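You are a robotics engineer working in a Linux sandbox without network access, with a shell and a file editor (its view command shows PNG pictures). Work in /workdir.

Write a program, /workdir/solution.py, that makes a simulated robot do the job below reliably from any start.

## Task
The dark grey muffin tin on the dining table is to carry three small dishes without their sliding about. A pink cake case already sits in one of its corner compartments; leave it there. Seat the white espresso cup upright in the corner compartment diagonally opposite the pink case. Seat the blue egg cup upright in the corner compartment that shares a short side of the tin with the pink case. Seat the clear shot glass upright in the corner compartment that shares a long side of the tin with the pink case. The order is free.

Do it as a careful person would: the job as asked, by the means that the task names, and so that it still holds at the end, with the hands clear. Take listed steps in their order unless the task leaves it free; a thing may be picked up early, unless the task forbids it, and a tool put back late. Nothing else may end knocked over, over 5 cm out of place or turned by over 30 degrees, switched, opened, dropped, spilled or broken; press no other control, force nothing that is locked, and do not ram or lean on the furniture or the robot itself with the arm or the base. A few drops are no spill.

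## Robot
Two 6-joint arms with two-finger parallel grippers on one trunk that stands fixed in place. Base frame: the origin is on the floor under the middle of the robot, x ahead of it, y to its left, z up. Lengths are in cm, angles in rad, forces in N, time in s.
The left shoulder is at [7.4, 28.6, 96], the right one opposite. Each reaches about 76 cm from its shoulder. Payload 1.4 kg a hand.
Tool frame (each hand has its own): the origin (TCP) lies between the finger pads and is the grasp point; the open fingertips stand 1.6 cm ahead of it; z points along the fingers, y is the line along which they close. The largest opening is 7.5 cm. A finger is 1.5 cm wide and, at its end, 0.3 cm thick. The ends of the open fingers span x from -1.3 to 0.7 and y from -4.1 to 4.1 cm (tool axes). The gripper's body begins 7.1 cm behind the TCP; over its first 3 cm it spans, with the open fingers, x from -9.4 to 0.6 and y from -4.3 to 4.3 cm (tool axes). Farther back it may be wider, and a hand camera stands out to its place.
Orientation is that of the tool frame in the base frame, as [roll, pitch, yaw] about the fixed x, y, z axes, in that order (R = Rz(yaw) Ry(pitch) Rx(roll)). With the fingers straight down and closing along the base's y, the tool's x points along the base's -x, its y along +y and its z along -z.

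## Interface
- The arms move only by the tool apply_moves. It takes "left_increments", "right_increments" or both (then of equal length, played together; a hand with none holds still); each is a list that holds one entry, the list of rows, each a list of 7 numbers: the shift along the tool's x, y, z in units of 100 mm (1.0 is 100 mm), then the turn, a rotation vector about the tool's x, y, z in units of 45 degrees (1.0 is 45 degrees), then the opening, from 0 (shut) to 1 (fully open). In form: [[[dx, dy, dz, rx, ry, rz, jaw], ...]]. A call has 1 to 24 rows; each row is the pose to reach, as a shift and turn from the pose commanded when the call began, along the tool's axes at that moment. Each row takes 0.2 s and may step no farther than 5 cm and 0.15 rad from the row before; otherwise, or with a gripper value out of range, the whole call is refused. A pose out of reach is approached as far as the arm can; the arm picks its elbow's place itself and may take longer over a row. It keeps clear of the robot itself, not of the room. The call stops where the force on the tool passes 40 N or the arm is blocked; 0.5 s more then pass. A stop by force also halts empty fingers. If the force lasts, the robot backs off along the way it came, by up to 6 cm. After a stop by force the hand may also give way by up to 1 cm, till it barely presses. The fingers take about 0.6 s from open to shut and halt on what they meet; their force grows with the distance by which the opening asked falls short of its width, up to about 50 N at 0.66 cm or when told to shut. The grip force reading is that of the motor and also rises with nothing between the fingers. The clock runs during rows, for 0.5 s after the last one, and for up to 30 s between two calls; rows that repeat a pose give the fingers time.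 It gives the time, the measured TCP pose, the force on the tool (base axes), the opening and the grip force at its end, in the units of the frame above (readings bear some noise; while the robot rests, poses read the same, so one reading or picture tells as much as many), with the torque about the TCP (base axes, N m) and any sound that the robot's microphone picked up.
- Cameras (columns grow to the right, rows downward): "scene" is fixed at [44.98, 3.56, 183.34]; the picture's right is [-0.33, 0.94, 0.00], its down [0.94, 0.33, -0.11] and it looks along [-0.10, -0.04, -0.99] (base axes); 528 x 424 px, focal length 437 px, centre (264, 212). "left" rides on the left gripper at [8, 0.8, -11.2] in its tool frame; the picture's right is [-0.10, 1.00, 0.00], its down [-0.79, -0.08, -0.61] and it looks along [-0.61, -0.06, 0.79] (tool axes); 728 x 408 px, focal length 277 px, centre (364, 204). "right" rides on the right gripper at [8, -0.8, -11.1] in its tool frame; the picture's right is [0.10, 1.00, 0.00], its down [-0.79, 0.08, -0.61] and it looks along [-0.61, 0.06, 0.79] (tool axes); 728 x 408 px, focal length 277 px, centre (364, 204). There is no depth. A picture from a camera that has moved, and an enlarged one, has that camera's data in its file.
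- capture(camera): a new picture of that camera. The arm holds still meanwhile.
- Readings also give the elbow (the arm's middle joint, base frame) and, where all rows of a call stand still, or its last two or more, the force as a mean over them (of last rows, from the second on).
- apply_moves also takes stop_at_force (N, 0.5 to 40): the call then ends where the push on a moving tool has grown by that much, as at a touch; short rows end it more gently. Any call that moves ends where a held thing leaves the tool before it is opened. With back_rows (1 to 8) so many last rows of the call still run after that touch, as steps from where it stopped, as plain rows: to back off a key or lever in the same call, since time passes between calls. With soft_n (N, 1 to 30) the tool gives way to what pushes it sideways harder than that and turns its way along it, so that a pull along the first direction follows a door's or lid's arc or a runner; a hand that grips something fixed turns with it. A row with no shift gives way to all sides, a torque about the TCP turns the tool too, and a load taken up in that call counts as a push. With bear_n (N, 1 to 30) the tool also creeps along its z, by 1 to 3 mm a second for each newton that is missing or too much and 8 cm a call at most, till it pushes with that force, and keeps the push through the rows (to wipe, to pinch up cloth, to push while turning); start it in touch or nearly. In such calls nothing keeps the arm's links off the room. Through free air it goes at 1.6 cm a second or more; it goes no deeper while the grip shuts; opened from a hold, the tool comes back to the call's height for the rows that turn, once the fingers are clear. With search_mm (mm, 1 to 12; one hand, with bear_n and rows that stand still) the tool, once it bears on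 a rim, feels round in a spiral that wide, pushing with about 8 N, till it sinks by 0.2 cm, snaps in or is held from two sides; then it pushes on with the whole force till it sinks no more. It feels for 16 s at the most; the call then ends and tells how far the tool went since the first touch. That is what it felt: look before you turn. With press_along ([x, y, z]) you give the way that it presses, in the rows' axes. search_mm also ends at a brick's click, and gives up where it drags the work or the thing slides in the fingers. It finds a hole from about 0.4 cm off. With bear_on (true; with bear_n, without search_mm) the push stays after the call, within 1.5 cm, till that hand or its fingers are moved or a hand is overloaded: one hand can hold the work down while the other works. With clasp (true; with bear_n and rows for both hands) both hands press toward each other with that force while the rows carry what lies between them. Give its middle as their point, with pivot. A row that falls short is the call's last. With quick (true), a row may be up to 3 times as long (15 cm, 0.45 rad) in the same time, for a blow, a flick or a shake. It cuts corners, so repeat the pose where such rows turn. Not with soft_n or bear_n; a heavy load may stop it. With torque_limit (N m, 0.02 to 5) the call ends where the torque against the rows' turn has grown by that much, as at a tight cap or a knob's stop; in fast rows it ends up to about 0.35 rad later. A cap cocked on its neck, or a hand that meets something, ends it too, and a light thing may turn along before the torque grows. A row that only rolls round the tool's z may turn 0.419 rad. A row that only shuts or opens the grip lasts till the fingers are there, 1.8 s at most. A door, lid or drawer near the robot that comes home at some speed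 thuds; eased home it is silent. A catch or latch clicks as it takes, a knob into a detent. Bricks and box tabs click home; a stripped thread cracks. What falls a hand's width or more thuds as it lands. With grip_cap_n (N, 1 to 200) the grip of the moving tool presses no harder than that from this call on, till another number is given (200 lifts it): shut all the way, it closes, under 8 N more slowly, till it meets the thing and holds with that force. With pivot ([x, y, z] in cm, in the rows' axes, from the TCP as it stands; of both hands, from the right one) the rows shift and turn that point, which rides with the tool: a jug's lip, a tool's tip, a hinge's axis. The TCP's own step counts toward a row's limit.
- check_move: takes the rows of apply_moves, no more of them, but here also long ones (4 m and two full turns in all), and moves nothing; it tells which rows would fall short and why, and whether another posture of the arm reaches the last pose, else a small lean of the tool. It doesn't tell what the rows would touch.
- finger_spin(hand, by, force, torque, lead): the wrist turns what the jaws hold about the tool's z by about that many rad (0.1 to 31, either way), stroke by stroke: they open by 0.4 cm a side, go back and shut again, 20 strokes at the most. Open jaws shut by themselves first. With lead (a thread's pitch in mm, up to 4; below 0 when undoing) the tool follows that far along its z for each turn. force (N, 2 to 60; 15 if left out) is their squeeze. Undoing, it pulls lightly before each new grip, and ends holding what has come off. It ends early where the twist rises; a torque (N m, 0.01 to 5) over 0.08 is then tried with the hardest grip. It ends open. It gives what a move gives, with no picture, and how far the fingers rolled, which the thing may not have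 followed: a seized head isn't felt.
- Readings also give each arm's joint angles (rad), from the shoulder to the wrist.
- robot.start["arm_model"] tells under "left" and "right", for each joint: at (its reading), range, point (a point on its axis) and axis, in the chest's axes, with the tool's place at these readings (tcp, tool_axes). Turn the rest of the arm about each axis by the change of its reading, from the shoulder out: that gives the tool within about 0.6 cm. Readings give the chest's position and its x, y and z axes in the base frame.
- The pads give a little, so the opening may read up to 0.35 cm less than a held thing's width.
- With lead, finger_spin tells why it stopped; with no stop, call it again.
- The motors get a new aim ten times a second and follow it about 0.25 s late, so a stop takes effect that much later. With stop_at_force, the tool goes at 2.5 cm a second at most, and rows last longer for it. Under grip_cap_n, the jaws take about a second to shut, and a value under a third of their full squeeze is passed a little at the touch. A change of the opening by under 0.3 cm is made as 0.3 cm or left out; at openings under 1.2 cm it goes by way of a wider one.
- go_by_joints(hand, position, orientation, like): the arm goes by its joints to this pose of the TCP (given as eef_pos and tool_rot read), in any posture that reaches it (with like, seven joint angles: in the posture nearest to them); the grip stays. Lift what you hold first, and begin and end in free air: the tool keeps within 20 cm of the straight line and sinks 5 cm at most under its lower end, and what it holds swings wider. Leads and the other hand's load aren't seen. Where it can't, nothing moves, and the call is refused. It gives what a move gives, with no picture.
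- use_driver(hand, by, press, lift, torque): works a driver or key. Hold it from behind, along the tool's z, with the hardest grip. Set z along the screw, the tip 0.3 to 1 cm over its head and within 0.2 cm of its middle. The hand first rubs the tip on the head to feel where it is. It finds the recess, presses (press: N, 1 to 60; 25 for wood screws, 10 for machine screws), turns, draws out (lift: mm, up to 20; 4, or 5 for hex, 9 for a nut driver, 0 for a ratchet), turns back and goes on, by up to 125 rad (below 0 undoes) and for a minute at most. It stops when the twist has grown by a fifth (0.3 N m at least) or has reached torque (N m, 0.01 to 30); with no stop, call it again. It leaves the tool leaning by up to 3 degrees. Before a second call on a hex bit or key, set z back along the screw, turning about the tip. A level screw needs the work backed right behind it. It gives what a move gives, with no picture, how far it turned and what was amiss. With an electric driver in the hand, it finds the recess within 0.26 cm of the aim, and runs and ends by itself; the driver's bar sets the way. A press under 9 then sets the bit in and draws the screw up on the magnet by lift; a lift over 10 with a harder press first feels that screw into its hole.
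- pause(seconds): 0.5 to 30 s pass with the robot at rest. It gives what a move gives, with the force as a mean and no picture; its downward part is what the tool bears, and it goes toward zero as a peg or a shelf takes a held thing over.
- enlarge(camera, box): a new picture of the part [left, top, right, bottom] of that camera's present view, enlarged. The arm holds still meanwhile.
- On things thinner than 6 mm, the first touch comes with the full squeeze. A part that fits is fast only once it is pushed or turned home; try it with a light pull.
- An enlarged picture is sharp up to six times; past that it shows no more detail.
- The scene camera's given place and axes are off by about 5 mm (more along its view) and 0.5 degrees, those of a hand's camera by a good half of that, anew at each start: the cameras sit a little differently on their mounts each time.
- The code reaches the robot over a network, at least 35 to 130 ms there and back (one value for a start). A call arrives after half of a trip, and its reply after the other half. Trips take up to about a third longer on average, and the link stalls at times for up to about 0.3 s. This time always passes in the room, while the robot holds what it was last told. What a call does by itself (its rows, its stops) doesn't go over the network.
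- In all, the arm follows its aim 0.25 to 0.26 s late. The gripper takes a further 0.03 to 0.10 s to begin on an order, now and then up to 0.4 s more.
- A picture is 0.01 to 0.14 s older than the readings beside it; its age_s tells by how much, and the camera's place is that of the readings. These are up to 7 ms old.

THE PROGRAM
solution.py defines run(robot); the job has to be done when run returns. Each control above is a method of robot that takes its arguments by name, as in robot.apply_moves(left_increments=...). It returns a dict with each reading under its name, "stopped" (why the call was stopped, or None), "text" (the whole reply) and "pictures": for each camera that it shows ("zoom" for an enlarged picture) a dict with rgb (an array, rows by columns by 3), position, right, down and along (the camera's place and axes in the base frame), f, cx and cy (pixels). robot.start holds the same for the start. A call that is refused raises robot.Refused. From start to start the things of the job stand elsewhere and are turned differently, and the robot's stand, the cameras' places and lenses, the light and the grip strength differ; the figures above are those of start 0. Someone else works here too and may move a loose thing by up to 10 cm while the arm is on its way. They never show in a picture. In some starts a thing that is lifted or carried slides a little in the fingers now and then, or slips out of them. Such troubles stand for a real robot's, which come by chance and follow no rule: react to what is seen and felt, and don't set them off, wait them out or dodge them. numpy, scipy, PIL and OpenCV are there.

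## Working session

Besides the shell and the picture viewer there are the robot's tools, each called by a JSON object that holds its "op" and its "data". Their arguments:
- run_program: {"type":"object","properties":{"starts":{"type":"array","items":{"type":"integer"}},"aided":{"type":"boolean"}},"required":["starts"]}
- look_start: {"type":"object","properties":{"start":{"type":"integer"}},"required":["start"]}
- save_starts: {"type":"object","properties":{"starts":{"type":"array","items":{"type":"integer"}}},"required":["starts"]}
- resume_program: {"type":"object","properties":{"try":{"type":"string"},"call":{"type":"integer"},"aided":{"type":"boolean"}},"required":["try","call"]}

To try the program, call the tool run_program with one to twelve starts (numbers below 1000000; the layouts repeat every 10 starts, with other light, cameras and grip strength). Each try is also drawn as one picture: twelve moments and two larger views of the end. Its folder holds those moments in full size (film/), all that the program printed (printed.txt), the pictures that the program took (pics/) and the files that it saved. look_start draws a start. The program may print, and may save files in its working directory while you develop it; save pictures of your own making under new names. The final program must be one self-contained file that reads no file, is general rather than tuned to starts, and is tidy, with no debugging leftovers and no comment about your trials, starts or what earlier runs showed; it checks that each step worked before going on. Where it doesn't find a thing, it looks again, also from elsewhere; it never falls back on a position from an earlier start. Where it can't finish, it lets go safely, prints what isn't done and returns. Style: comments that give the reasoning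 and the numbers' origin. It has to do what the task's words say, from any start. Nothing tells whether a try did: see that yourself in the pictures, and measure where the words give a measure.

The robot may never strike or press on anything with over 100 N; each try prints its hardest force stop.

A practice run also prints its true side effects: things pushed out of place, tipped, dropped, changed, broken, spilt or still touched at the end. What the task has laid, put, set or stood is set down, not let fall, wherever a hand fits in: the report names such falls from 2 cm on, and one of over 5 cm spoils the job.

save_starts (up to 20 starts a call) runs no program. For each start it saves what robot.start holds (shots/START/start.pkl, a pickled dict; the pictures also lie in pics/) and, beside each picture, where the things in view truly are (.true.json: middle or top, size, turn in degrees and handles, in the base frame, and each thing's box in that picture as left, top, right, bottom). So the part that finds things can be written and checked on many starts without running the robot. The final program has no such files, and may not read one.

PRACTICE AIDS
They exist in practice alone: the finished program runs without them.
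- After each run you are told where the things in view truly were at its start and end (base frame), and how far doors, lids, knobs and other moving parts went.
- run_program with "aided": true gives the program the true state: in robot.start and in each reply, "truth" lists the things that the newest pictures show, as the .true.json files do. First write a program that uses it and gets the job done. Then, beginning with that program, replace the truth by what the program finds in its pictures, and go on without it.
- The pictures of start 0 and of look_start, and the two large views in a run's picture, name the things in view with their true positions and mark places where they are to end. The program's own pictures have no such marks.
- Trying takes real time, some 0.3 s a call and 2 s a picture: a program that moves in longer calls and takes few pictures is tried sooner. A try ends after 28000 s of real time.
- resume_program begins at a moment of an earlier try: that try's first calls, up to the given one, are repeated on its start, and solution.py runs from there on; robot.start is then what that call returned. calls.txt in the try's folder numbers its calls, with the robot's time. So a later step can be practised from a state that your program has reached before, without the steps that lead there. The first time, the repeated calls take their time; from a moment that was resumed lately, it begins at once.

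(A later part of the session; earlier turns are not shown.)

```bash
cd /workdir; cat dev/parts/20_vision.py
```

```text
# ------------------------------------------------------------------ pictures and edge fitting

class View:
    """A picture with its camera's place and axes (columns: right, down, along)."""

    def __init__(self, picture):
        self.rgb = picture["rgb"]
        self.place = np.array(picture["position"], float)
        axes = np.array([picture["right"], picture["down"], picture["along"]], float).T
        self.axes = Rotation.from_matrix(axes).as_matrix()
        self.f = picture["f"]
        self.centre = np.array([picture["cx"], picture["cy"]]) - 0.5    # pixel middles count
        self.size = np.array(self.rgb.shape[1::-1])
        # In logarithms an edge is as strong in dim light as in bright; the 15 damps dark grain.
        self.log = cv2.GaussianBlur(np.log(self.rgb.astype(np.float32) + 15), (0, 0), 0.9)
        self.free = np.zeros(self.rgb.shape[:2], np.uint8)      # where edges may be trusted
        self.free[3:-3, 3:-3] = 1
        self.glare = cv2.erode(self.rgb.min(2), np.ones((7, 7))) > 245      # burnt out to white
        self._fields = {}

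    def project(self, points):
        d = (points - self.place) @ self.axes
        return d[..., :2] / np.maximum(d[..., 2:], 1e-3) * self.f + self.centre

    def scale(self, point):
        """Pixels per cm at a point."""
        return self.f / ((point - self.place) @ self.axes[:, 2])

    def hide(self, points, margin):
        """Blank out what a convex body with these points covers, and a margin in pixels."""
        if len(points):
            hull = cv2.convexHull(np.clip(self.project(points), -5000, 5000).astype(np.int32))
            cv2.fillConvexPoly(self.free, hull, 0)
            cv2.polylines(self.free, [hull], True, 0, 2 * margin + 1)
            self._fields = {}

    def hide_line(self, points, width):
        """Blank out a closed line, `width` cm wide."""
        pixels = np.rint(np.clip(self.project(points), -5000, 5000)).astype(np.int32)
        thickness = np.clip(width * self.scale(points.mean(0)), 2, 20)
        cv2.polylines(self.free, [pixels], True, 0, int(thickness))
        self._fields = {}

    def copy(self):
        """The same picture, to blank out other parts of it."""
        other = copy.copy(self)
        other.free = self.free.copy()
        return other

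    def pick(self, image, pixels):
        at = np.clip(np.rint(pixels), 0, self.size - 1).astype(np.intp)
        return image[at[..., 1], at[..., 0]]

    def shows(self, points):
        return self.pick(self.free, self.project(points)) > 0

    def colour(self, points):
        """Logarithms of red, green and blue at these points."""
        return self.pick(self.log, self.project(points))

    def slope(self):
        """For each pixel, by what share the colour that changes most does so to the next."""
        return np.sqrt(sum((cv2.Sobel(self.log, -1, *order) / 8) ** 2
                           for order in ((1, 0), (0, 1))).max(2))

    def normals(self, points, tangents):
        along = self.project(points + 0.01 * tangents) - self.project(points)
        return unit(along[..., ::-1] * (1, -1))

    def field(self, blur):
        """Thinned edges as doubled-angle vectors, spread by `blur` pixels.

        Doubling the angle makes light-to-dark and dark-to-light alike, and lets grain and
        texture cancel out. Faint edges count nearly as much as strong ones: a white cup on a
        light table must not lose against the tin beside it.
        """
        if not self._fields:
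            gx, gy = (cv2.Sobel(self.log, -1, *order) / 8 for order in ((1, 0), (0, 1)))
            cos2, sin2 = (gx * gx - gy * gy).mean(2), (2 * gx * gy).mean(2)
            power = np.hypot(cos2, sin2)
            angle = np.arctan2(sin2, cos2) / 2
            dx, dy = (np.int16(2e4 * np.sqrt(power) * f(angle)) for f in (np.cos, np.sin))
            thin = cv2.Canny(dx, dy, 60, 120, L2gradient=True) > 0
            weight = thin * self.free / (power + 0.008 ** 2)    # half weight at 0.8 % a pixel
            self._fields[0] = np.dstack([cos2 * weight, sin2 * weight]).astype(np.float32)
        if blur not in self._fields:
            spread = cv2.GaussianBlur(self._fields[0], (0, 0), blur) * (2.5 * blur)
            self._fields[blur] = spread / np.maximum(np.linalg.norm(spread, axis=2), 1)[..., None]
        return self._fields[blur]

    def support(self, points, normals, blur):
        """For each point, about 1 if an edge with that normal runs through it, else about 0."""
        seen = self.pick(self.field(blur), self.project(points))
        nx, ny = normals[..., 0], normals[..., 1]
        return seen[..., 0] * (nx * nx - ny * ny) + seen[..., 1] * (2 * nx * ny)

    def edge_offsets(self, pixels, normals, reach):
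        """How far along its normal each pixel is from an edge, and that edge's contrast."""
        steps = np.arange(-reach - 1, reach + 1.01, 0.5)
        side = normals[:, ::-1] * (1, -1)
        at = (pixels[:, None, None] + steps[:, None, None] * normals[:, None, None]
              + np.array([-1.5, 0, 1.5])[:, None] * side[:, None, None])
        cut = np.stack([map_coordinates(self.log[..., c], [at[..., 1], at[..., 0]], order=1,
                                        mode="nearest").mean(2) for c in range(3)], -1)
        slope = np.sqrt(((cut[:, 2:] - cut[:, :-2]) ** 2).mean(2))
        before, here, after = slope[:, :-2], slope[:, 1:-1], slope[:, 2:]
        steps = steps[2:-2]
        merit = ((here >= before) & (here > after)) * np.sqrt(here) * np.exp(-(steps / reach) ** 2)
        row, best = np.arange(len(pixels)), merit.argmax(1)
        a, b, c = before[row, best], here[row, best], after[row, best]
        vertex = np.clip((a - c) / (2 * (a - 2 * b + c) - 1e-9), -0.5, 0.5)
        return steps[best] + 0.5 * vertex, b * (merit[row, best] > 0)


@dataclass
class Fit:
    """A rigid motion about a pivot that brings a contour onto the edges of a picture."""
    pivot: np.ndarray
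    motion: np.ndarray          # rotation vector, then shift
    score: float = 0.0          # the share of the visible contour points that lie on an edge
    evidence: float = 0.0       # how many more of them lie on a clear one than would by chance

    @property
    def rotation(self):
        return turn(self.motion[:3])

    def apply(self, points):
        return (points - self.pivot) @ self.rotation.T + self.pivot + self.motion[3:]

    def undo(self, points):
        return (points - self.pivot - self.motion[3:]) @ self.rotation + self.pivot


def fit_contour(view, contour, pivot, spread, blurs=(5, 3, 3, 2, 2, 1.3, 1.3), tries=4000):
    """Find the motion that lays a body's contour on the picture's edges.

    contour(eye) gives points and tangents of the unmoved body as seen from `eye`. spread holds
    the standard deviations expected of the six numbers of the motion. A random search that
    narrows down on its best guesses comes first, as nearest-edge steps alone would catch on
    the wrong one of two close edges.
    """
    spread = np.array(spread, float)
    rng = np.random.default_rng(0)
    fit = Fit(np.array(pivot, float), np.zeros(6))
    guesses = rng.normal(size=(tries, 6)) * spread
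    for blur in blurs:
        points, tangents = contour(fit.undo(view.place))
        normals = view.normals(fit.apply(points), tangents @ fit.rotation.T)
        count = max(view.shows(fit.apply(points)).sum(), 20)
        moved = (points - pivot) @ turn(guesses[:, :3]).transpose(0, 2, 1)
        moved += pivot + guesses[:, None, 3:]
        merit = view.support(moved, normals, blur).sum(1) / count
        merit -= 0.004 * ((guesses / spread) ** 2).sum(1)
        best = guesses[np.argsort(-merit)[:30]]
        fit.motion = best[0]
        # Breed from the best, with steps as wide and as slanted as they lie apart.
        a, b, c = (best[rng.integers(len(best), size=600)] for _ in range(3))
        guesses = np.vstack([best, a + 0.6 * (b - c) + 0.02 * spread * rng.normal(size=(600, 6))])
    return refine_contour(view, contour, fit, spread)


def refine_contour(view, contour, fit, spread):
    """Pull a fit onto the nearest edges, to a fraction of a pixel, and score it."""
    for reach in (3, 2.5, 2, 2, 2, 2):
        points, tangents = contour(fit.undo(view.place))
        shown = view.shows(fit.apply(points))
        points, tangents = points[shown], tangents[shown] @ fit.rotation.T
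        if len(points) < 12:
            return Fit(fit.pivot, fit.motion)
        pixels = view.project(fit.apply(points))
        normals = view.normals(fit.apply(points), tangents)
        offset, contrast = view.edge_offsets(pixels, normals, reach)
        nudged = [view.project(Fit(fit.pivot, fit.motion + 1e-4 * e).apply(points))
                  for e in np.eye(6)]
        slopes = np.stack([((p - pixels) * normals).sum(1) / 1e-4 for p in nudged], 1)
        # Faint and far edges count less. Neighbours err alike, so each is worth only 1 pixel.
        weight = contrast ** 2 / (contrast ** 2 + 0.01 ** 2) / (1 + (3 * offset / reach) ** 2)
        fit.motion = fit.motion + np.linalg.solve(
            slopes.T @ (weight[:, None] * slopes) + np.diag(spread ** -2.0),
            slopes.T @ (weight * offset) - fit.motion / spread ** 2)
    support = view.support(fit.apply(points), normals, 1.3)
    fit.score = support.mean()
    # An edge of 5 % a pixel is half clear. Chance finds one for 15 % of points, except in glare.
    fit.evidence = np.sum(support * contrast ** 2 / (contrast ** 2 + 0.05 ** 2)
                          - 0.15 * ~view.pick(view.glare, pixels))
    return fit


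# ------------------------------------------------------------------------------------ shapes

def ring(radius, count):
    """Points and tangents of a level circle round the origin."""
    angles = np.arange(count) * 2 * np.pi / count
    return radius * heading(angles), heading(angles + np.pi / 2)


def segment(a, b, count):
    share = (np.arange(count)[:, None] + 0.5) / count
    return a + share * (b - a), np.tile(unit(b - a), (count, 1))


def joined(parts):
    return tuple(np.concatenate(column) for column in zip(*parts))


def finger_contour(_eye):
    return joined(segment(a * side, b * side, count)
                  for side in ((1, 1, 1), (1, -1, 1))
                  for a, b, count in zip(FINGER_OUTLINE, FINGER_OUTLINE[1:], (6, 10, 2, 8, 8)))


@dataclass(eq=False)
class Tin:
    centre: np.ndarray          # of its top
    axes: np.ndarray            # rows: along the long and the short side, toward the pink case

    def well(self, index):
        return self.centre + (WELL_PITCH * index) @ self.axes

    def seat(self, dish):
        return Pose.standing(dish, self.well(dish.well), TIN_FLOOR_Z + dish.perch)

    def corners(self):
        return self.centre + (TIN_HALF * [(1, 1), (1, -1), (-1, -1), (-1, 1)]) @ self.axes

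    def rims(self, wells):
        points, tangents = ring(WELL_RADIUS, RIM_POINTS)
        return joined((points + self.well(index), tangents) for index in wells)

    def outline(self):
        """The four sides, less the rounded corners."""
        corners = self.corners()
        return joined(segment(a + 2.6 * unit(b - a), b - 2.6 * unit(b - a), 20)
                      for a, b in zip(corners, np.roll(corners, 1, 0)))

    def distance(self, points):
        """How far points are outside the tin, seen from above; below 0 inside."""
        beyond = np.abs((points - self.centre) @ self.axes.T) - TIN_HALF
        return corner_distance(beyond[..., 0], beyond[..., 1])

    def off_well(self, points):
        """How far points are from the middle of the nearest well, seen from above."""
        steps = (points - self.centre) @ self.axes.T / WELL_PITCH + CASE.well
        return norm((steps - np.clip(np.rint(steps), 0, (3, 2))) * WELL_PITCH)

    def clearance(self, points):
        """Distance from the tin, taken as a block with twelve holes."""
        z = points[..., 2]
        radius = np.interp(z, (TIN_FLOOR_Z, TIN_TOP_Z), (WELL_FLOOR_RADIUS, WELL_RADIUS), left=0)
        aside = np.maximum(self.distance(points), radius - self.off_well(points))
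        return corner_distance(aside, z - TIN_TOP_Z)

    def hides(self, points, eye):
        """Whether the tin's top lies between the eye and these points."""
        share = (TIN_TOP_Z - points[:, 2:]) / (eye[2] - points[:, 2:])
        crossing = points + share * (eye - points)
        return ((points[:, 2] < TIN_TOP_Z) & (eye[2] > TIN_TOP_Z) & (self.distance(crossing) < 0)
                & (self.off_well(crossing) > WELL_RADIUS))


@dataclass(eq=False)
class Pose:
    """Where a dish is: the middle of its rim, and its axis from the foot to the rim."""
    dish: Dish
    rim: np.ndarray
    axis: np.ndarray

    @classmethod
    def around(cls, dish, middle, axis):
        return cls(dish, middle + dish.height / 2 * axis, axis)

    @classmethod
    def standing(cls, dish, place, floor=TABLE_Z):
        return cls(dish, at_height(place, floor + dish.height), UP)

    @property
    def foot(self):
        return self.rim - self.dish.height * self.axis

    @property
    def middle(self):
        return self.rim - self.dish.height / 2 * self.axis

    @property
    def tilt(self):
        return angle_between(self.axis, UP)

    @property
    def bottom(self):
        """Height of the lowest point."""
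        return min(self.foot[2] + h * self.axis[2] - r * np.sin(self.tilt)
                   for r, h in self.dish.profile)

    def frame(self):
        return axes_along(self.axis)

    def moved(self, fit):
        return Pose(self.dish, fit.apply(self.rim), fit.rotation @ self.axis)

    def shifted(self, shift):
        return Pose(self.dish, self.rim + shift, self.axis)

    def on_table(self):
        return self.shifted((TABLE_Z - self.bottom) * UP)

    def in_hand(self, tcp, axes):
        """This pose in the tool frame."""
        return Pose(self.dish, (self.rim - tcp) @ axes, self.axis @ axes)

    def in_room(self, tcp, axes):
        """This pose, which is given in the tool frame, in the base frame."""
        return Pose(self.dish, axes @ self.rim + tcp, axes @ self.axis)

    def centred(self):
        """This pose, which is given in the tool frame, as shut fingers leave it."""
        return Pose(self.dish, self.rim * (1, 0, 1), unit(self.axis * (1, 0, 1)))

    def hull(self):
        """Points all over the outside."""
        radii, heights = np.array(self.dish.profile).T
        points = [ring(np.interp(h, heights, radii), 16)[0] + h * UP
                  for h in np.linspace(0, self.dish.height, 8)]
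        return np.concatenate(points) @ self.frame().T + self.foot

    def clearance(self, points):
        """Distance from the dish, taken as a solid cylinder."""
        height = (points - self.middle) @ self.axis
        aside = norm(points - self.middle - height[..., None] * self.axis)
        return corner_distance(aside - self.dish.radius, np.abs(height) - self.dish.height / 2)

    def contour(self, eye):
        """The rim's two circles and the silhouette, as far as they are seen from `eye`."""
        frame = self.frame()
        eye = (eye - self.foot) @ frame
        radii, heights = np.array(self.dish.profile).T
        flare = np.diff(radii) / np.diff(heights)
        # Each band of the wall is a cone. It faces the eye where the eye's offset along the
        # radius exceeds the radius that the cone would have at the eye's height.
        at_eye = radii[:-1] + flare * (eye[2] - heights[:-1])
        outward, tangents = ring(1.0, 120)
        facing = np.vstack([np.full(120, eye[2] < 0), outward @ eye > at_eye[:, None],
                            np.full(120, eye[2] > heights[-1])])
        parts = []
        for k, (r, h) in enumerate(self.dish.profile):
            edge = facing[k] != facing[k + 1] if k < len(flare) else facing[k] | facing[k + 1]
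            parts.append((r * outward[edge] + h * UP, tangents[edge]))
        for k in np.flatnonzero(np.abs(at_eye) < norm(eye[:2])):
            count = int(np.ceil(7 * (heights[k + 1] - heights[k])))
            for side in (-1, 1):
                out = heading(np.arctan2(eye[1], eye[0])
                              + side * np.arccos(at_eye[k] / norm(eye[:2])))
                parts.append(segment(radii[k] * out + heights[k] * UP,
                                     radii[k + 1] * out + heights[k + 1] * UP, count))
        points, along = joined(parts)
        ray = points[:, None] + np.linspace(0.3, 7, 16)[:, None] * unit(eye - points)[:, None]
        wall = np.interp(ray[..., 2], heights, radii, left=0, right=0)
        clear = (norm(ray[..., :2]) > wall - 0.03).all(1)
        parts = [(points[clear], along[clear])]
        if eye[2] > heights[-1]:
            parts.append((self.dish.bore * outward + heights[-1] * UP, tangents))
            if self.dish.floor:
                r, h = self.dish.floor
                points = r * outward + h * UP
                mouth = points + (heights[-1] - h) / (eye[2] - h) * (eye - points)
                clear = norm(mouth[:, :2]) < self.dish.bore
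                parts.append((points[clear], tangents[clear]))
        points, along = joined(parts)
        # Keep one point to each 3 mm square of the view, so that no edge is counted twice.
        sight = points - eye
        flat = norm(sight).mean() * unit(sight) @ axes_along(unit(sight.mean(0)))[:, :2]
        keep = np.unique(np.floor(flat / 0.3) @ (1, 1000), return_index=True)[1]
        return points[keep] @ frame.T + self.foot, along[keep] @ frame.T
```

```bash
cd /workdir; cat dev/parts/30_scene.py dev/parts/35_room.py
```

```text
# ---------------------------------------------------------------------------- finding things

GRID_STEP = 0.3     # about a pixel of the overhead camera
# All of the table that the arms can reach.
GRID = grid(np.arange(20, 85, GRID_STEP), np.arange(-62, 62, GRID_STEP))
PLACES = GRID.reshape(-1, 2)

# The ways that a dish can rest on the table, and evenly spread ways for it to lie in or on the
# tin (a golden-angle spiral; neighbours are about 14 degrees apart).
LYING_AXES = np.sin(LYING_TILT) * heading(np.arange(0, 360, 10) * DEG) + np.cos(LYING_TILT) * UP
TABLE_AXES = np.vstack([UP, -UP, LYING_AXES])
ANY_AXES = np.array([np.sqrt(1 - z * z) * heading(2.39996 * k) + z * UP
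                     for k, z in enumerate(np.linspace(1, -1, 200))])

# Levels of a fit's evidence. China gives 40 to 120, or 20 in glare, and the glass 25 to 55. From
# above, an empty well's floor can pass for the glass with up to 25; from near it cannot.
SURE, LIKELY = 30, 15


def enlarge(robot, camera, view, point, half):
    """An enlarged picture of `half` cm round a point, or None if that is out of view.

    It takes over the corrected camera pose of `view`, a picture from the same place."""
    middle, reach = view.project(point), half * view.scale(point)
    low, high = np.maximum(middle - reach, 0), np.minimum(middle + reach, view.size - 1)
    if reach < 0 or (high - low).min() < max(20, reach):
        return None
    reply = robot.enlarge(camera=camera, box=[float(x) for x in (*low, *high)])
    zoom = View(reply["pictures"]["zoom"])
    zoom.place, zoom.axes = view.place, view.axes
    return zoom


def circle_map(view, radius, z):
    """For each grid place, how well a level circle there lies on edges of the picture."""
    centres = at_height(GRID, z)
    points, tangents = ring(radius, 24)
    normals = view.normals(points + centres.mean((0, 1)), tangents)
    return np.mean([view.support(centres + p, n, 1.3) for p, n in zip(points, normals)], 0)


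def pink_share(view, tin):
    """Share of the case's well that is pink: red beats green there by over 55 % (0.45 in
    logarithms), and on nothing else in the room by over 35 %."""
    inside = np.concatenate([ring(r, 16)[0] for r in (1.0, 1.8, 2.6)])
    seen = view.colour(inside + tin.well(CASE.well))
    return np.mean(seen[:, 0] - seen[:, 1] > 0.45)


def find_tin(view):
    """The tin in an overhead picture, from its lattice of twelve circles and the pink case.
    None if it is not seen.

    The tin's size in the picture also tells how high the camera truly is; view is set right.
    """
    circles = circle_map(view, WELL_RADIUS, TIN_TOP_Z).astype(np.float32)
    sides = heading(np.arange(0, 180, 3)[:, None] * DEG + (0, np.pi / 2))
    lattices = np.array([
        sum(cv2.warpAffine(circles, np.array([[1, 0, -dy], [0, 1, -dx]]), circles.shape[::-1])
            for dx, dy, _ in (WELL_PITCH * WELLS) @ axes / GRID_STEP).ravel()
        for axes in sides])
    found = []
    # A lattice also fits one pitch aside, so the three best are tried with the tin's outline.
    for index in spaced(PLACES, np.argsort(-lattices.max(0)), 4.0, 3):
        tin = Tin(at_height(PLACES[index], TIN_TOP_Z), sides[lattices[:, index].argmax()])
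        contour = joined([tin.rims(WELLS), tin.outline()])
        found.append((tin, fit_contour(view, lambda _eye: contour, tin.centre,
                                       (1e-4, 1e-4, 0.02, 0.4, 0.4, 1.5), (2, 1.3), 600)))
    tin, fit = max(found, key=lambda entry: entry[1].score)
    if fit.score < 0.4:
        return None
    view.place = view.place - fit.motion[5] * UP
    centre, axes = at_height(fit.apply(tin.centre), TIN_TOP_Z), tin.axes @ fit.rotation.T
    tin = max((Tin(centre, at_height(axes, 0) * [[a], [b]]) for a in (1, -1) for b in (1, -1)),
              key=lambda flip: pink_share(view, flip))
    return tin if pink_share(view, tin) > 0.4 else None


def has_its_colour(view, pose):
    """Whether the picture shows the dish's colour inside its outline.

    In logarithms, blue less red is over 0.5 on the egg cup and within 0.25 of nothing on white
    or clear things, whatever the camera's cast. On fruit and on the case it is far below."""
    inside = pose.middle + 0.9 * (pose.hull() - pose.middle)
    seen = view.colour(inside[view.shows(inside)])
    if len(seen) < 6:
        return False
    blueness = seen[:, 2] - seen[:, 0]
    has_its_colour.q = np.round(np.percentile(blueness, (10, 50, 80)), 2) #DBG
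    if pose.dish is EGG_CUP:
        return np.percentile(blueness, 80) > 0.35
    return -0.3 < np.median(blueness) < 0.35


def fit_dish(view, pose, tilt, shift, tin=None, pivot=None, tries=3000):
    """The dish's pose near an expected one, and the evidence for it. `tilt` (about the pivot, or
    else the rim) and `shift` tell how far off that expectation may be."""
    if view is None:
        return pose, 0.0

    def contour(eye):
        points, tangents = pose.contour(eye)
        shown = slice(None) if tin is None else ~tin.hides(points, view.place)
        return points[shown], tangents[shown]

    widest = float(np.clip(np.rint(0.2 * view.scale(pose.rim)), 3, 8))      # 2 mm, in pixels
    blurs = sorted((widest, widest, 0.6 * widest, 3, 2, 2, 1.3), reverse=True)
    spread = np.append(np.broadcast_to(tilt, 3), np.broadcast_to(shift, 3))
    fit = fit_contour(view, contour, pose.rim if pivot is None else pivot, spread, blurs, tries)
    found = pose.moved(fit)
    evidence = fit.evidence if has_its_colour(view, found) else 0.0
    log(f"   fit {pose.dish.name} E{evidence:.0f} {fit.score:.2f} col {getattr(has_its_colour, 'q', 0)} at {np.round(found.middle, 2)} moved {np.round(fit.motion[3:], 1)} tilt {found.tilt / DEG:.0f} hd {np.arctan2(found.axis[1], found.axis[0]) / DEG:.0f}") #DBG
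    if evidence > 10 or tries > 1500: show(pose.dish.name + " E%.0f" % evidence, view, found.contour(view.place)[0]) #DBG
    dump_fit(view, pose, tilt, shift, tin, pivot, tries, found, evidence) #DBG
    return found, evidence


def best_of(found):
    """The best of some (pose, evidence) pairs."""
    return max(found, key=lambda pair: pair[1])


def likeliest(found, expected, trust):
    """The likeliest pose among some (pose, evidence) pairs. Noise alone lends some evidence to
    a wrong pose, so one that is 1 cm or 15 degrees from the expected has to lead by `trust`."""
    def merit(pair):
        pose, evidence = pair
        turned = angle_between(pose.axis, expected.axis) / (15 * DEG)
        return evidence - trust * min(norm(pose.middle - expected.middle) + turned, 1)

    return max(found, key=merit)[0]


def standing_guesses(view, tin, dish):
    """Places on the table where an overhead picture shows a ring like the dish's rim."""
    z = TABLE_Z + dish.height
    scores = (circle_map(view, dish.radius, z) + circle_map(view, dish.bore, z)).ravel()
    scores[tin.distance(at_height(PLACES, 0)) < 1] = -np.inf
    poses = [Pose.standing(dish, PLACES[k]) for k in spaced(PLACES, np.argsort(-scores), 2.0, 6)]
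    return [pose for pose in poses if has_its_colour(view, pose)]


def any_guesses(view, tin, dish, centre, reach, apart):
    """Poses in which the dish might stand or lie within `reach` of a place, the best first.

    Each way of resting is tried at each place of a fine grid. The answers differ from each
    other by `apart` cm at the rim or the foot."""
    steps = np.arange(-reach, reach + 0.01, 0.35)
    places = at_height(grid(steps, steps).reshape(-1, 2), 0) + centre
    blur = float(max(1.3, np.rint(0.17 * view.scale(places.mean(0)))))
    beside = tin.distance(places)
    found = []
    for axes, where in ((TABLE_AXES, places[beside > 1.5]), (ANY_AXES, places[beside < 3.0])):
        if not len(where):
            continue
        poses = [Pose.around(dish, where.mean(0), axis) for axis in axes]
        if axes is TABLE_AXES:
            poses = [pose.on_table() for pose in poses]
        shifts = where - where.mean(0)
        scores = []
        for pose in poses:
            points, tangents = (part[::2] for part in pose.contour(view.place))
            normals = view.normals(points, tangents)
            scores.append((view.support(points + shifts[:, None], normals, blur) - 0.2).sum(1))
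        scores = np.array(scores)
        pairs = [*enumerate(scores.argmax(1)), *zip(scores.argmax(0), range(len(where)))]
        found += [(scores[k, n], poses[k].shifted(shifts[n])) for k, n in pairs]
    ends = np.array([np.append(pose.rim, pose.foot) for _, pose in found])
    best = spaced(ends, np.argsort([-score for score, _ in found]), apart, 12)
    return [found[k][1] for k in best if has_its_colour(view, found[k][1])]


def identify(view, tin, guess, reach=1.5):
    """The best fitting pose of a dish near a guess, however it lies, and its evidence."""
    if view is None:
        return guess, 0.0
    guesses = any_guesses(view, tin, guess.dish, guess.middle, reach, 1.5)[:6]
    fits = [fit_dish(view, pose, 6 * DEG, 0.5, tin, tries=1500) for pose in guesses]
    return best_of([(guess, 0.0), *fits])


# ------------------------------------------------------------------------ what is on the table

# One picture tells no height. Take that of a fruit bowl, or of a dish for what has newly come.
CLUTTER_TOP_Z, STRAY_TOP_Z = TABLE_Z + 13, TABLE_Z + 2 * CUP.radius
CLUTTER_SLOPE = 0.11    # wires and fruit change by more a pixel, a cloth's hem and shadows by less


def without_specks(mask):
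    """A mask of edge pixels, less those with few others within 8 cm. Even the outline of a dish
    has over 100 pixels; a shadow that falls on a cloth's hem makes fewer."""
    return mask & (cv2.boxFilter(np.float32(mask), -1, (61, 61), normalize=False) > 80)


class Room:
    """The tin, the dishes and the rest of the table, as of one overhead picture.

    `first` is the earliest such picture. Edges that it lacks are of things that have moved."""

    def __init__(self, overhead, tin, first):
        self.overhead, self.tin = overhead, tin
        self.slope = overhead.slope()
        self.novelty = np.maximum(self.slope - cv2.dilate(first.slope(), np.ones((3, 3))), 0)
        self.unknown = overhead.copy()      # all that is accounted for gets blanked out in it
        corners = tin.corners()
        self.unknown.hide(np.vstack([corners, at_height(corners, TABLE_Z)]), 5)

        # Only what lies behind the tin's front is certain to be table. The floor beside the
        # table is less than 60 % as light as its top; shadows are lighter.
        front, ahead = corners[:, 0].min() + 3, overhead.copy()
        ahead.hide(at_height(grid((-100, front), (-150, 150)).reshape(-1, 2), TABLE_Z), 0)
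        beside = np.abs(tin.distance(at_height(PLACES, 0)) - 6) < 2
        samples = overhead.project(at_height(PLACES[beside & (PLACES[:, 0] > front)], TABLE_Z))
        light = overhead.log.mean(2)
        self.ahead = ahead.free > 0
        self.dark = light < np.median(overhead.pick(light, samples)) - 0.5

        self.poses = {}
        self.add(tin.seat(CASE))

    def add(self, pose):
        """Take note of a dish, and map how far each pixel is from anything unknown, in cm."""
        self.poses[pose.dish] = pose
        self.unknown.hide(pose.hull(), 7)
        unknown = self.unknown.free > 0
        clutter = without_specks(unknown & self.ahead & (self.slope > CLUTTER_SLOPE))
        strays = without_specks(unknown & (self.novelty > CLUTTER_SLOPE))
        self.to_clutter, self.to_strays, self.to_rough = (
            cv2.distanceTransform(np.uint8(~mask), cv2.DIST_L2, 5)
            / self.overhead.scale(self.tin.centre)
            for mask in (clutter | strays, strays, clutter | (unknown & self.dark) | ~self.ahead))

    def others(self, dish):
        return [pose for pose in self.poses.values() if pose.dish is not dish]

    def is_seated(self, pose):
        """Whether a dish stands upright in its own well, whose floor leaves it 0.8 cm of play."""
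        off = pose.foot - self.tin.seat(pose.dish).foot
        return pose.tilt < pose.dish.slant and norm(off[:2]) < 1.3 and abs(off[2]) < 0.5

    def is_blocked(self, dish):
        """Whether another dish is in the way of this one's seat."""
        seat = self.tin.seat(dish).hull()
        return any(other.clearance(seat).min() < 0 for other in self.others(dish))

    def dropped(self, pose, way=-UP):
        """A pose slid along a downward line to where the dish meets the table or the tin."""
        shifts = np.arange(-4, 12, 0.1)[:, None] * way / -way[2]
        # Shrunk by a tenth, a dish that is seen a little askew does not catch in its well.
        points = pose.middle + 0.9 * (pose.hull() - pose.middle) + shifts[:, None]
        sunk = ((points[..., 2] < TABLE_Z) | (self.tin.clearance(points) < 0)).any(1)
        return pose.shifted(shifts[max(sunk.argmax() - 2, 0)])

    def settled(self, pose):
        """A pose made exact, if it is near to one in which the dish rests on the table."""
        tilt = min((0, LYING_TILT, np.pi), key=lambda rest: abs(rest - pose.tilt))
        if (self.tin.distance(pose.middle) < 1 or abs(tilt - pose.tilt) > 8 * DEG
                or abs(pose.bottom - TABLE_Z) > 1.2):
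            return pose
        axis = np.sin(tilt) * unit(at_height(pose.axis, 0)) + np.cos(tilt) * UP
        return Pose(pose.dish, pose.rim, axis).on_table()

    def blank(self, view, dish):
        """A copy of a view without the edges of the tin and of the other dishes."""
        if view is None:
            return None
        view = view.copy()
        for index in WELLS:
            view.hide_line(self.tin.rims([index])[0], 0.2)
        view.hide_line(self.tin.corners(), 0.2)
        for pose in self.others(dish):
            view.hide(pose.hull(), 3)
        return view

    def new_places(self, dish):
        """Places round which there are new edges that no other dish explains, the most first."""
        view = self.blank(self.overhead, dish)
        # Grain makes up to 2 % a pixel. The blur gathers an outline into a hill in its middle.
        novelty = np.clip(self.novelty - 0.02, 0, CLUTTER_SLOPE) * view.free
        novelty = cv2.GaussianBlur(novelty, (0, 0), 2 * view.scale(self.tin.centre))
        places = at_height(PLACES, TIN_TOP_Z + 1)
        amount = view.pick(novelty, view.project(places))
        order = np.argsort(-amount)
        log("   new", [(np.round(places[k, :2]).tolist(), round(float(amount[k] * 1000), 1)) for k in spaced(places, order, 4.0, 12) if amount[k] > 0.0003]) #DBG
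        return places[spaced(places, order[amount[order] > 0.001], 4.0, 8)]

    def clearance(self, points, dish):
        """Distance from the table, the tin and the dishes other than this one."""
        return np.min([points[..., 2] - TABLE_Z, self.tin.clearance(points),
                       *(pose.clearance(points) for pose in self.others(dish))], 0)

    def clutter_clearance(self, points, strays_only=False):
        """Distance from all unknown things, or only from those that have come since the start."""
        distances = self.to_strays if strays_only else self.to_clutter
        aside = self.overhead.pick(distances, self.overhead.project(points))
        return np.maximum(aside, points[..., 2] - (STRAY_TOP_Z if strays_only else CLUTTER_TOP_Z))

    def free_spots(self, dish, base):
        """Bare places on the table within an arm's easy reach, near to the dish's seat."""
        places = at_height(PLACES, TABLE_Z)
        bare = self.overhead.pick(self.to_rough, self.overhead.project(places))
        space = np.min([bare + 2, self.tin.distance(places),
                        *(pose.clearance(places + UP) for pose in self.others(dish))], 0)
        # The hand can lean every way only at about 40 cm from the arm's base.
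        cost = (np.abs(norm((places - base)[:, :2]) - 40) + 1.5 * np.maximum(11 - space, 0)
                + 0.1 * norm(places - self.tin.well(dish.well)))
        order = np.argsort(cost)
        return places[spaced(places, order[(space[order] > 6) & (cost[order] < 25)], 8.0, 2)]
```

```bash
cd /workdir; cat solution.py | tail -50; head -c 1500 runs/031_start1/samples.jsonl; python3 - <<'E'
import json,re,collections
rows=[json.loads(l) for l in open('/workdir/runs/031_start1/samples.jsonl')]
c=collections.Counter(re.sub(r'[-\d.]+','#',r[4])[:400] for r in rows)
for k,v in c.most_common(20): print(v,k)
E
```

```text
_dumped = {}
def dump_fit(view, pose, tilt, shift, tin, pivot, tries, found, evidence):
    import os, pickle, sys
    os.makedirs("fits", exist_ok=True)
    key = (Spy.calls, view.rgb.shape)
    png = None
    if key not in _dumped:
        _dumped[key] = len(_dumped)
        cv2.imwrite(f"fits/{_dumped[key]:03d}.png", view.rgb[..., ::-1])
    pack = lambda p: (p.dish.name, p.rim, p.axis)
    f, callers = sys._getframe(2), []
    while f is not None and len(callers) < 6:
        callers.append(f.f_code.co_name); f = f.f_back
    with open("fits/fits.pkl", "ab") as out:
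        pickle.dump(dict(img=_dumped[key], call=Spy.calls, place=view.place, axes=view.axes, f=view.f, centre=view.centre,
                         free=cv2.imencode(".png", view.free)[1], pose=pack(pose), found=pack(found), evidence=evidence,
                         tilt=tilt, shift=shift, tin=tin and (tin.centre, tin.axes), pivot=pivot, tries=tries,
                         truth=dict(Spy.truth), callers=callers), out)


def run(robot):
    import json
    rng = np.random.default_rng(1)
    job = Job(robot)
    for arm in job.arms:
        job.park(arm)
    for arm in job.arms[::-1]:
        s = np.sign(arm.base[1])
        arm.move(np.array([38, s * 22, 98.0]), tool_axes(0, 20 * DEG))
        n = 0
        while n < 450:
            tcp = np.array([rng.uniform(24, 40), s * rng.uniform(-15, 48), rng.uniform(78, 92)])
            axes = tool_axes(rng.uniform(-1.6, 1.6), rng.uniform(10, 65) * DEG) @ turn(rng.normal() * 0.35 * UP)
            arm.high[ELBOW] = 3.02
            q = arm.joints_for(tcp, axes)
            if not arm.leeway(q) > 0.01:
                continue
            n += 1
            P, R, _ = arm.forward(np.linspace(arm.commanded, q, 13)[1:])
            start, A, _ = arm.forward(arm.commanded)
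            rows = np.column_stack([(P - start) @ A / 10, rotvec_of(A.T @ R) / (np.pi / 4), np.ones(12)]).tolist()
            try:
                text = robot.check_move(**{arm.side + "_increments": [rows]})["text"]
            except robot.Refused as e:
                text = "REFUSED " + str(e)
            with open("samples.jsonl", "a") as f:
                print(json.dumps([arm.side, tcp.tolist(), axes.tolist(), q.tolist(), text]), file=f)
        job.park(arm)
["right", [32.18914599520411, -44.879212868533926, 80.01823457807487], [[-0.27258208674724826, -0.9601667949419721, 0.06147139070637879], [-0.8500004681729648, 0.27025579894375007, 0.45217364722307285], [-0.4507751214189357, 0.07100372545251409, -0.8898091148564438]], [-0.6154276057238435, 0.4753418386034235, 1.9953014027173455, 0.9037034984515815, 1.1542319982067046, -1.9445175738599545], "every row is in reach"]
["right", [29.275707463985476, -34.671008315989475, 82.24472761008303], [[-0.9540465895422646, 0.051039696024695304, 0.2952796207198864], [0.03970276768716691, 0.9982305036527614, -0.04426682522084621], [-0.29701648981285894, -0.03050919544761543, -0.9543848247810665]], [-0.18008412338633395, -0.03261569522835623, 2.5250679152205247, 0.3460744986376316, 1.5614323002481016, -0.13243951953369734], "every row is in reach"]
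["right", [39.38651509862059, -30.66176626873262, 85.57717597766408], [[-0.6634805190462156, 0.7072852867506992, 0.24401049975799377], [0.6753948021984942, 0.7065023827153294, -0.21141486319750444], [-0.3219246216265876, 0.024533780050041008, -0.9464473739342487]], [-0.0035533872831047496, 0.23270596505413566, 2.0641355473625334, 0.5916379259535047, 1.782911907418402, 0.7591331651972867], "every row is in reach"]
["right", [32.457428212160345, -13.938160621780433, 78.87289410809827], [[-0.3737850436927565, -0.5409161044914859, 0.7534550477721681], [-0.44492767982760484, 0.8173396878334716, 0.3660535403673999], [-0.8138329686335082, -0.198407667679551839 every row is in reach
17 left hand would fall short: row # (row #: the arm would meet the robot's body; short by # cm and # rad; no clear posture reaches the last pose from here; it does with the tool turned by [#, #, #] rad about the base axes)
15 right hand would fall short: row # (row #: the arm would meet the robot's body; short by # cm and # rad; no clear posture reaches the last pose from here; it does with the tool turned by [#, #, #] rad about the base axes)
12 right hand would fall short: row #, # (row #: the arm would meet the robot's body; short by # cm and # rad; no clear posture reaches the last pose from here; it does with the tool turned by [#, #, #] rad about the base axes)
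8 left hand would fall short: row #, # (row #: the arm would meet the robot's body; short by # cm and # rad; no clear posture reaches the last pose from here; it does with the tool turned by [#, #, #] rad about the base axes)
3 right hand would fall short: row #, #, # (row #: the arm would meet the robot's body; short by # cm and # rad; no clear posture reaches the last pose from here; it does with the tool turned by [#, #, #] rad about the base axes)
2 right hand would fall short: row #, #, #, # (row #: the arm would meet the robot's body; short by # cm and # rad; no clear posture reaches the last pose from here; it does with the tool turned by [#, #, #] rad about the base axes)
2 left hand would fall short: row #, #, # (row #: the arm would meet the robot's body; short by # cm and # rad; no clear posture reaches the last pose from here; it does with the tool turned by [#, #, #] rad about the base axes)
1 right hand would fall short: row #, #, # (row #: the arm would meet the robot's body; short by # cm and # rad; no clear posture reaches the last pose from here)
1 left hand would fall short: row #, #, # (row #: the arm would meet the robot's body; short by # cm and # rad; no clear posture reaches the last pose from here)
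```

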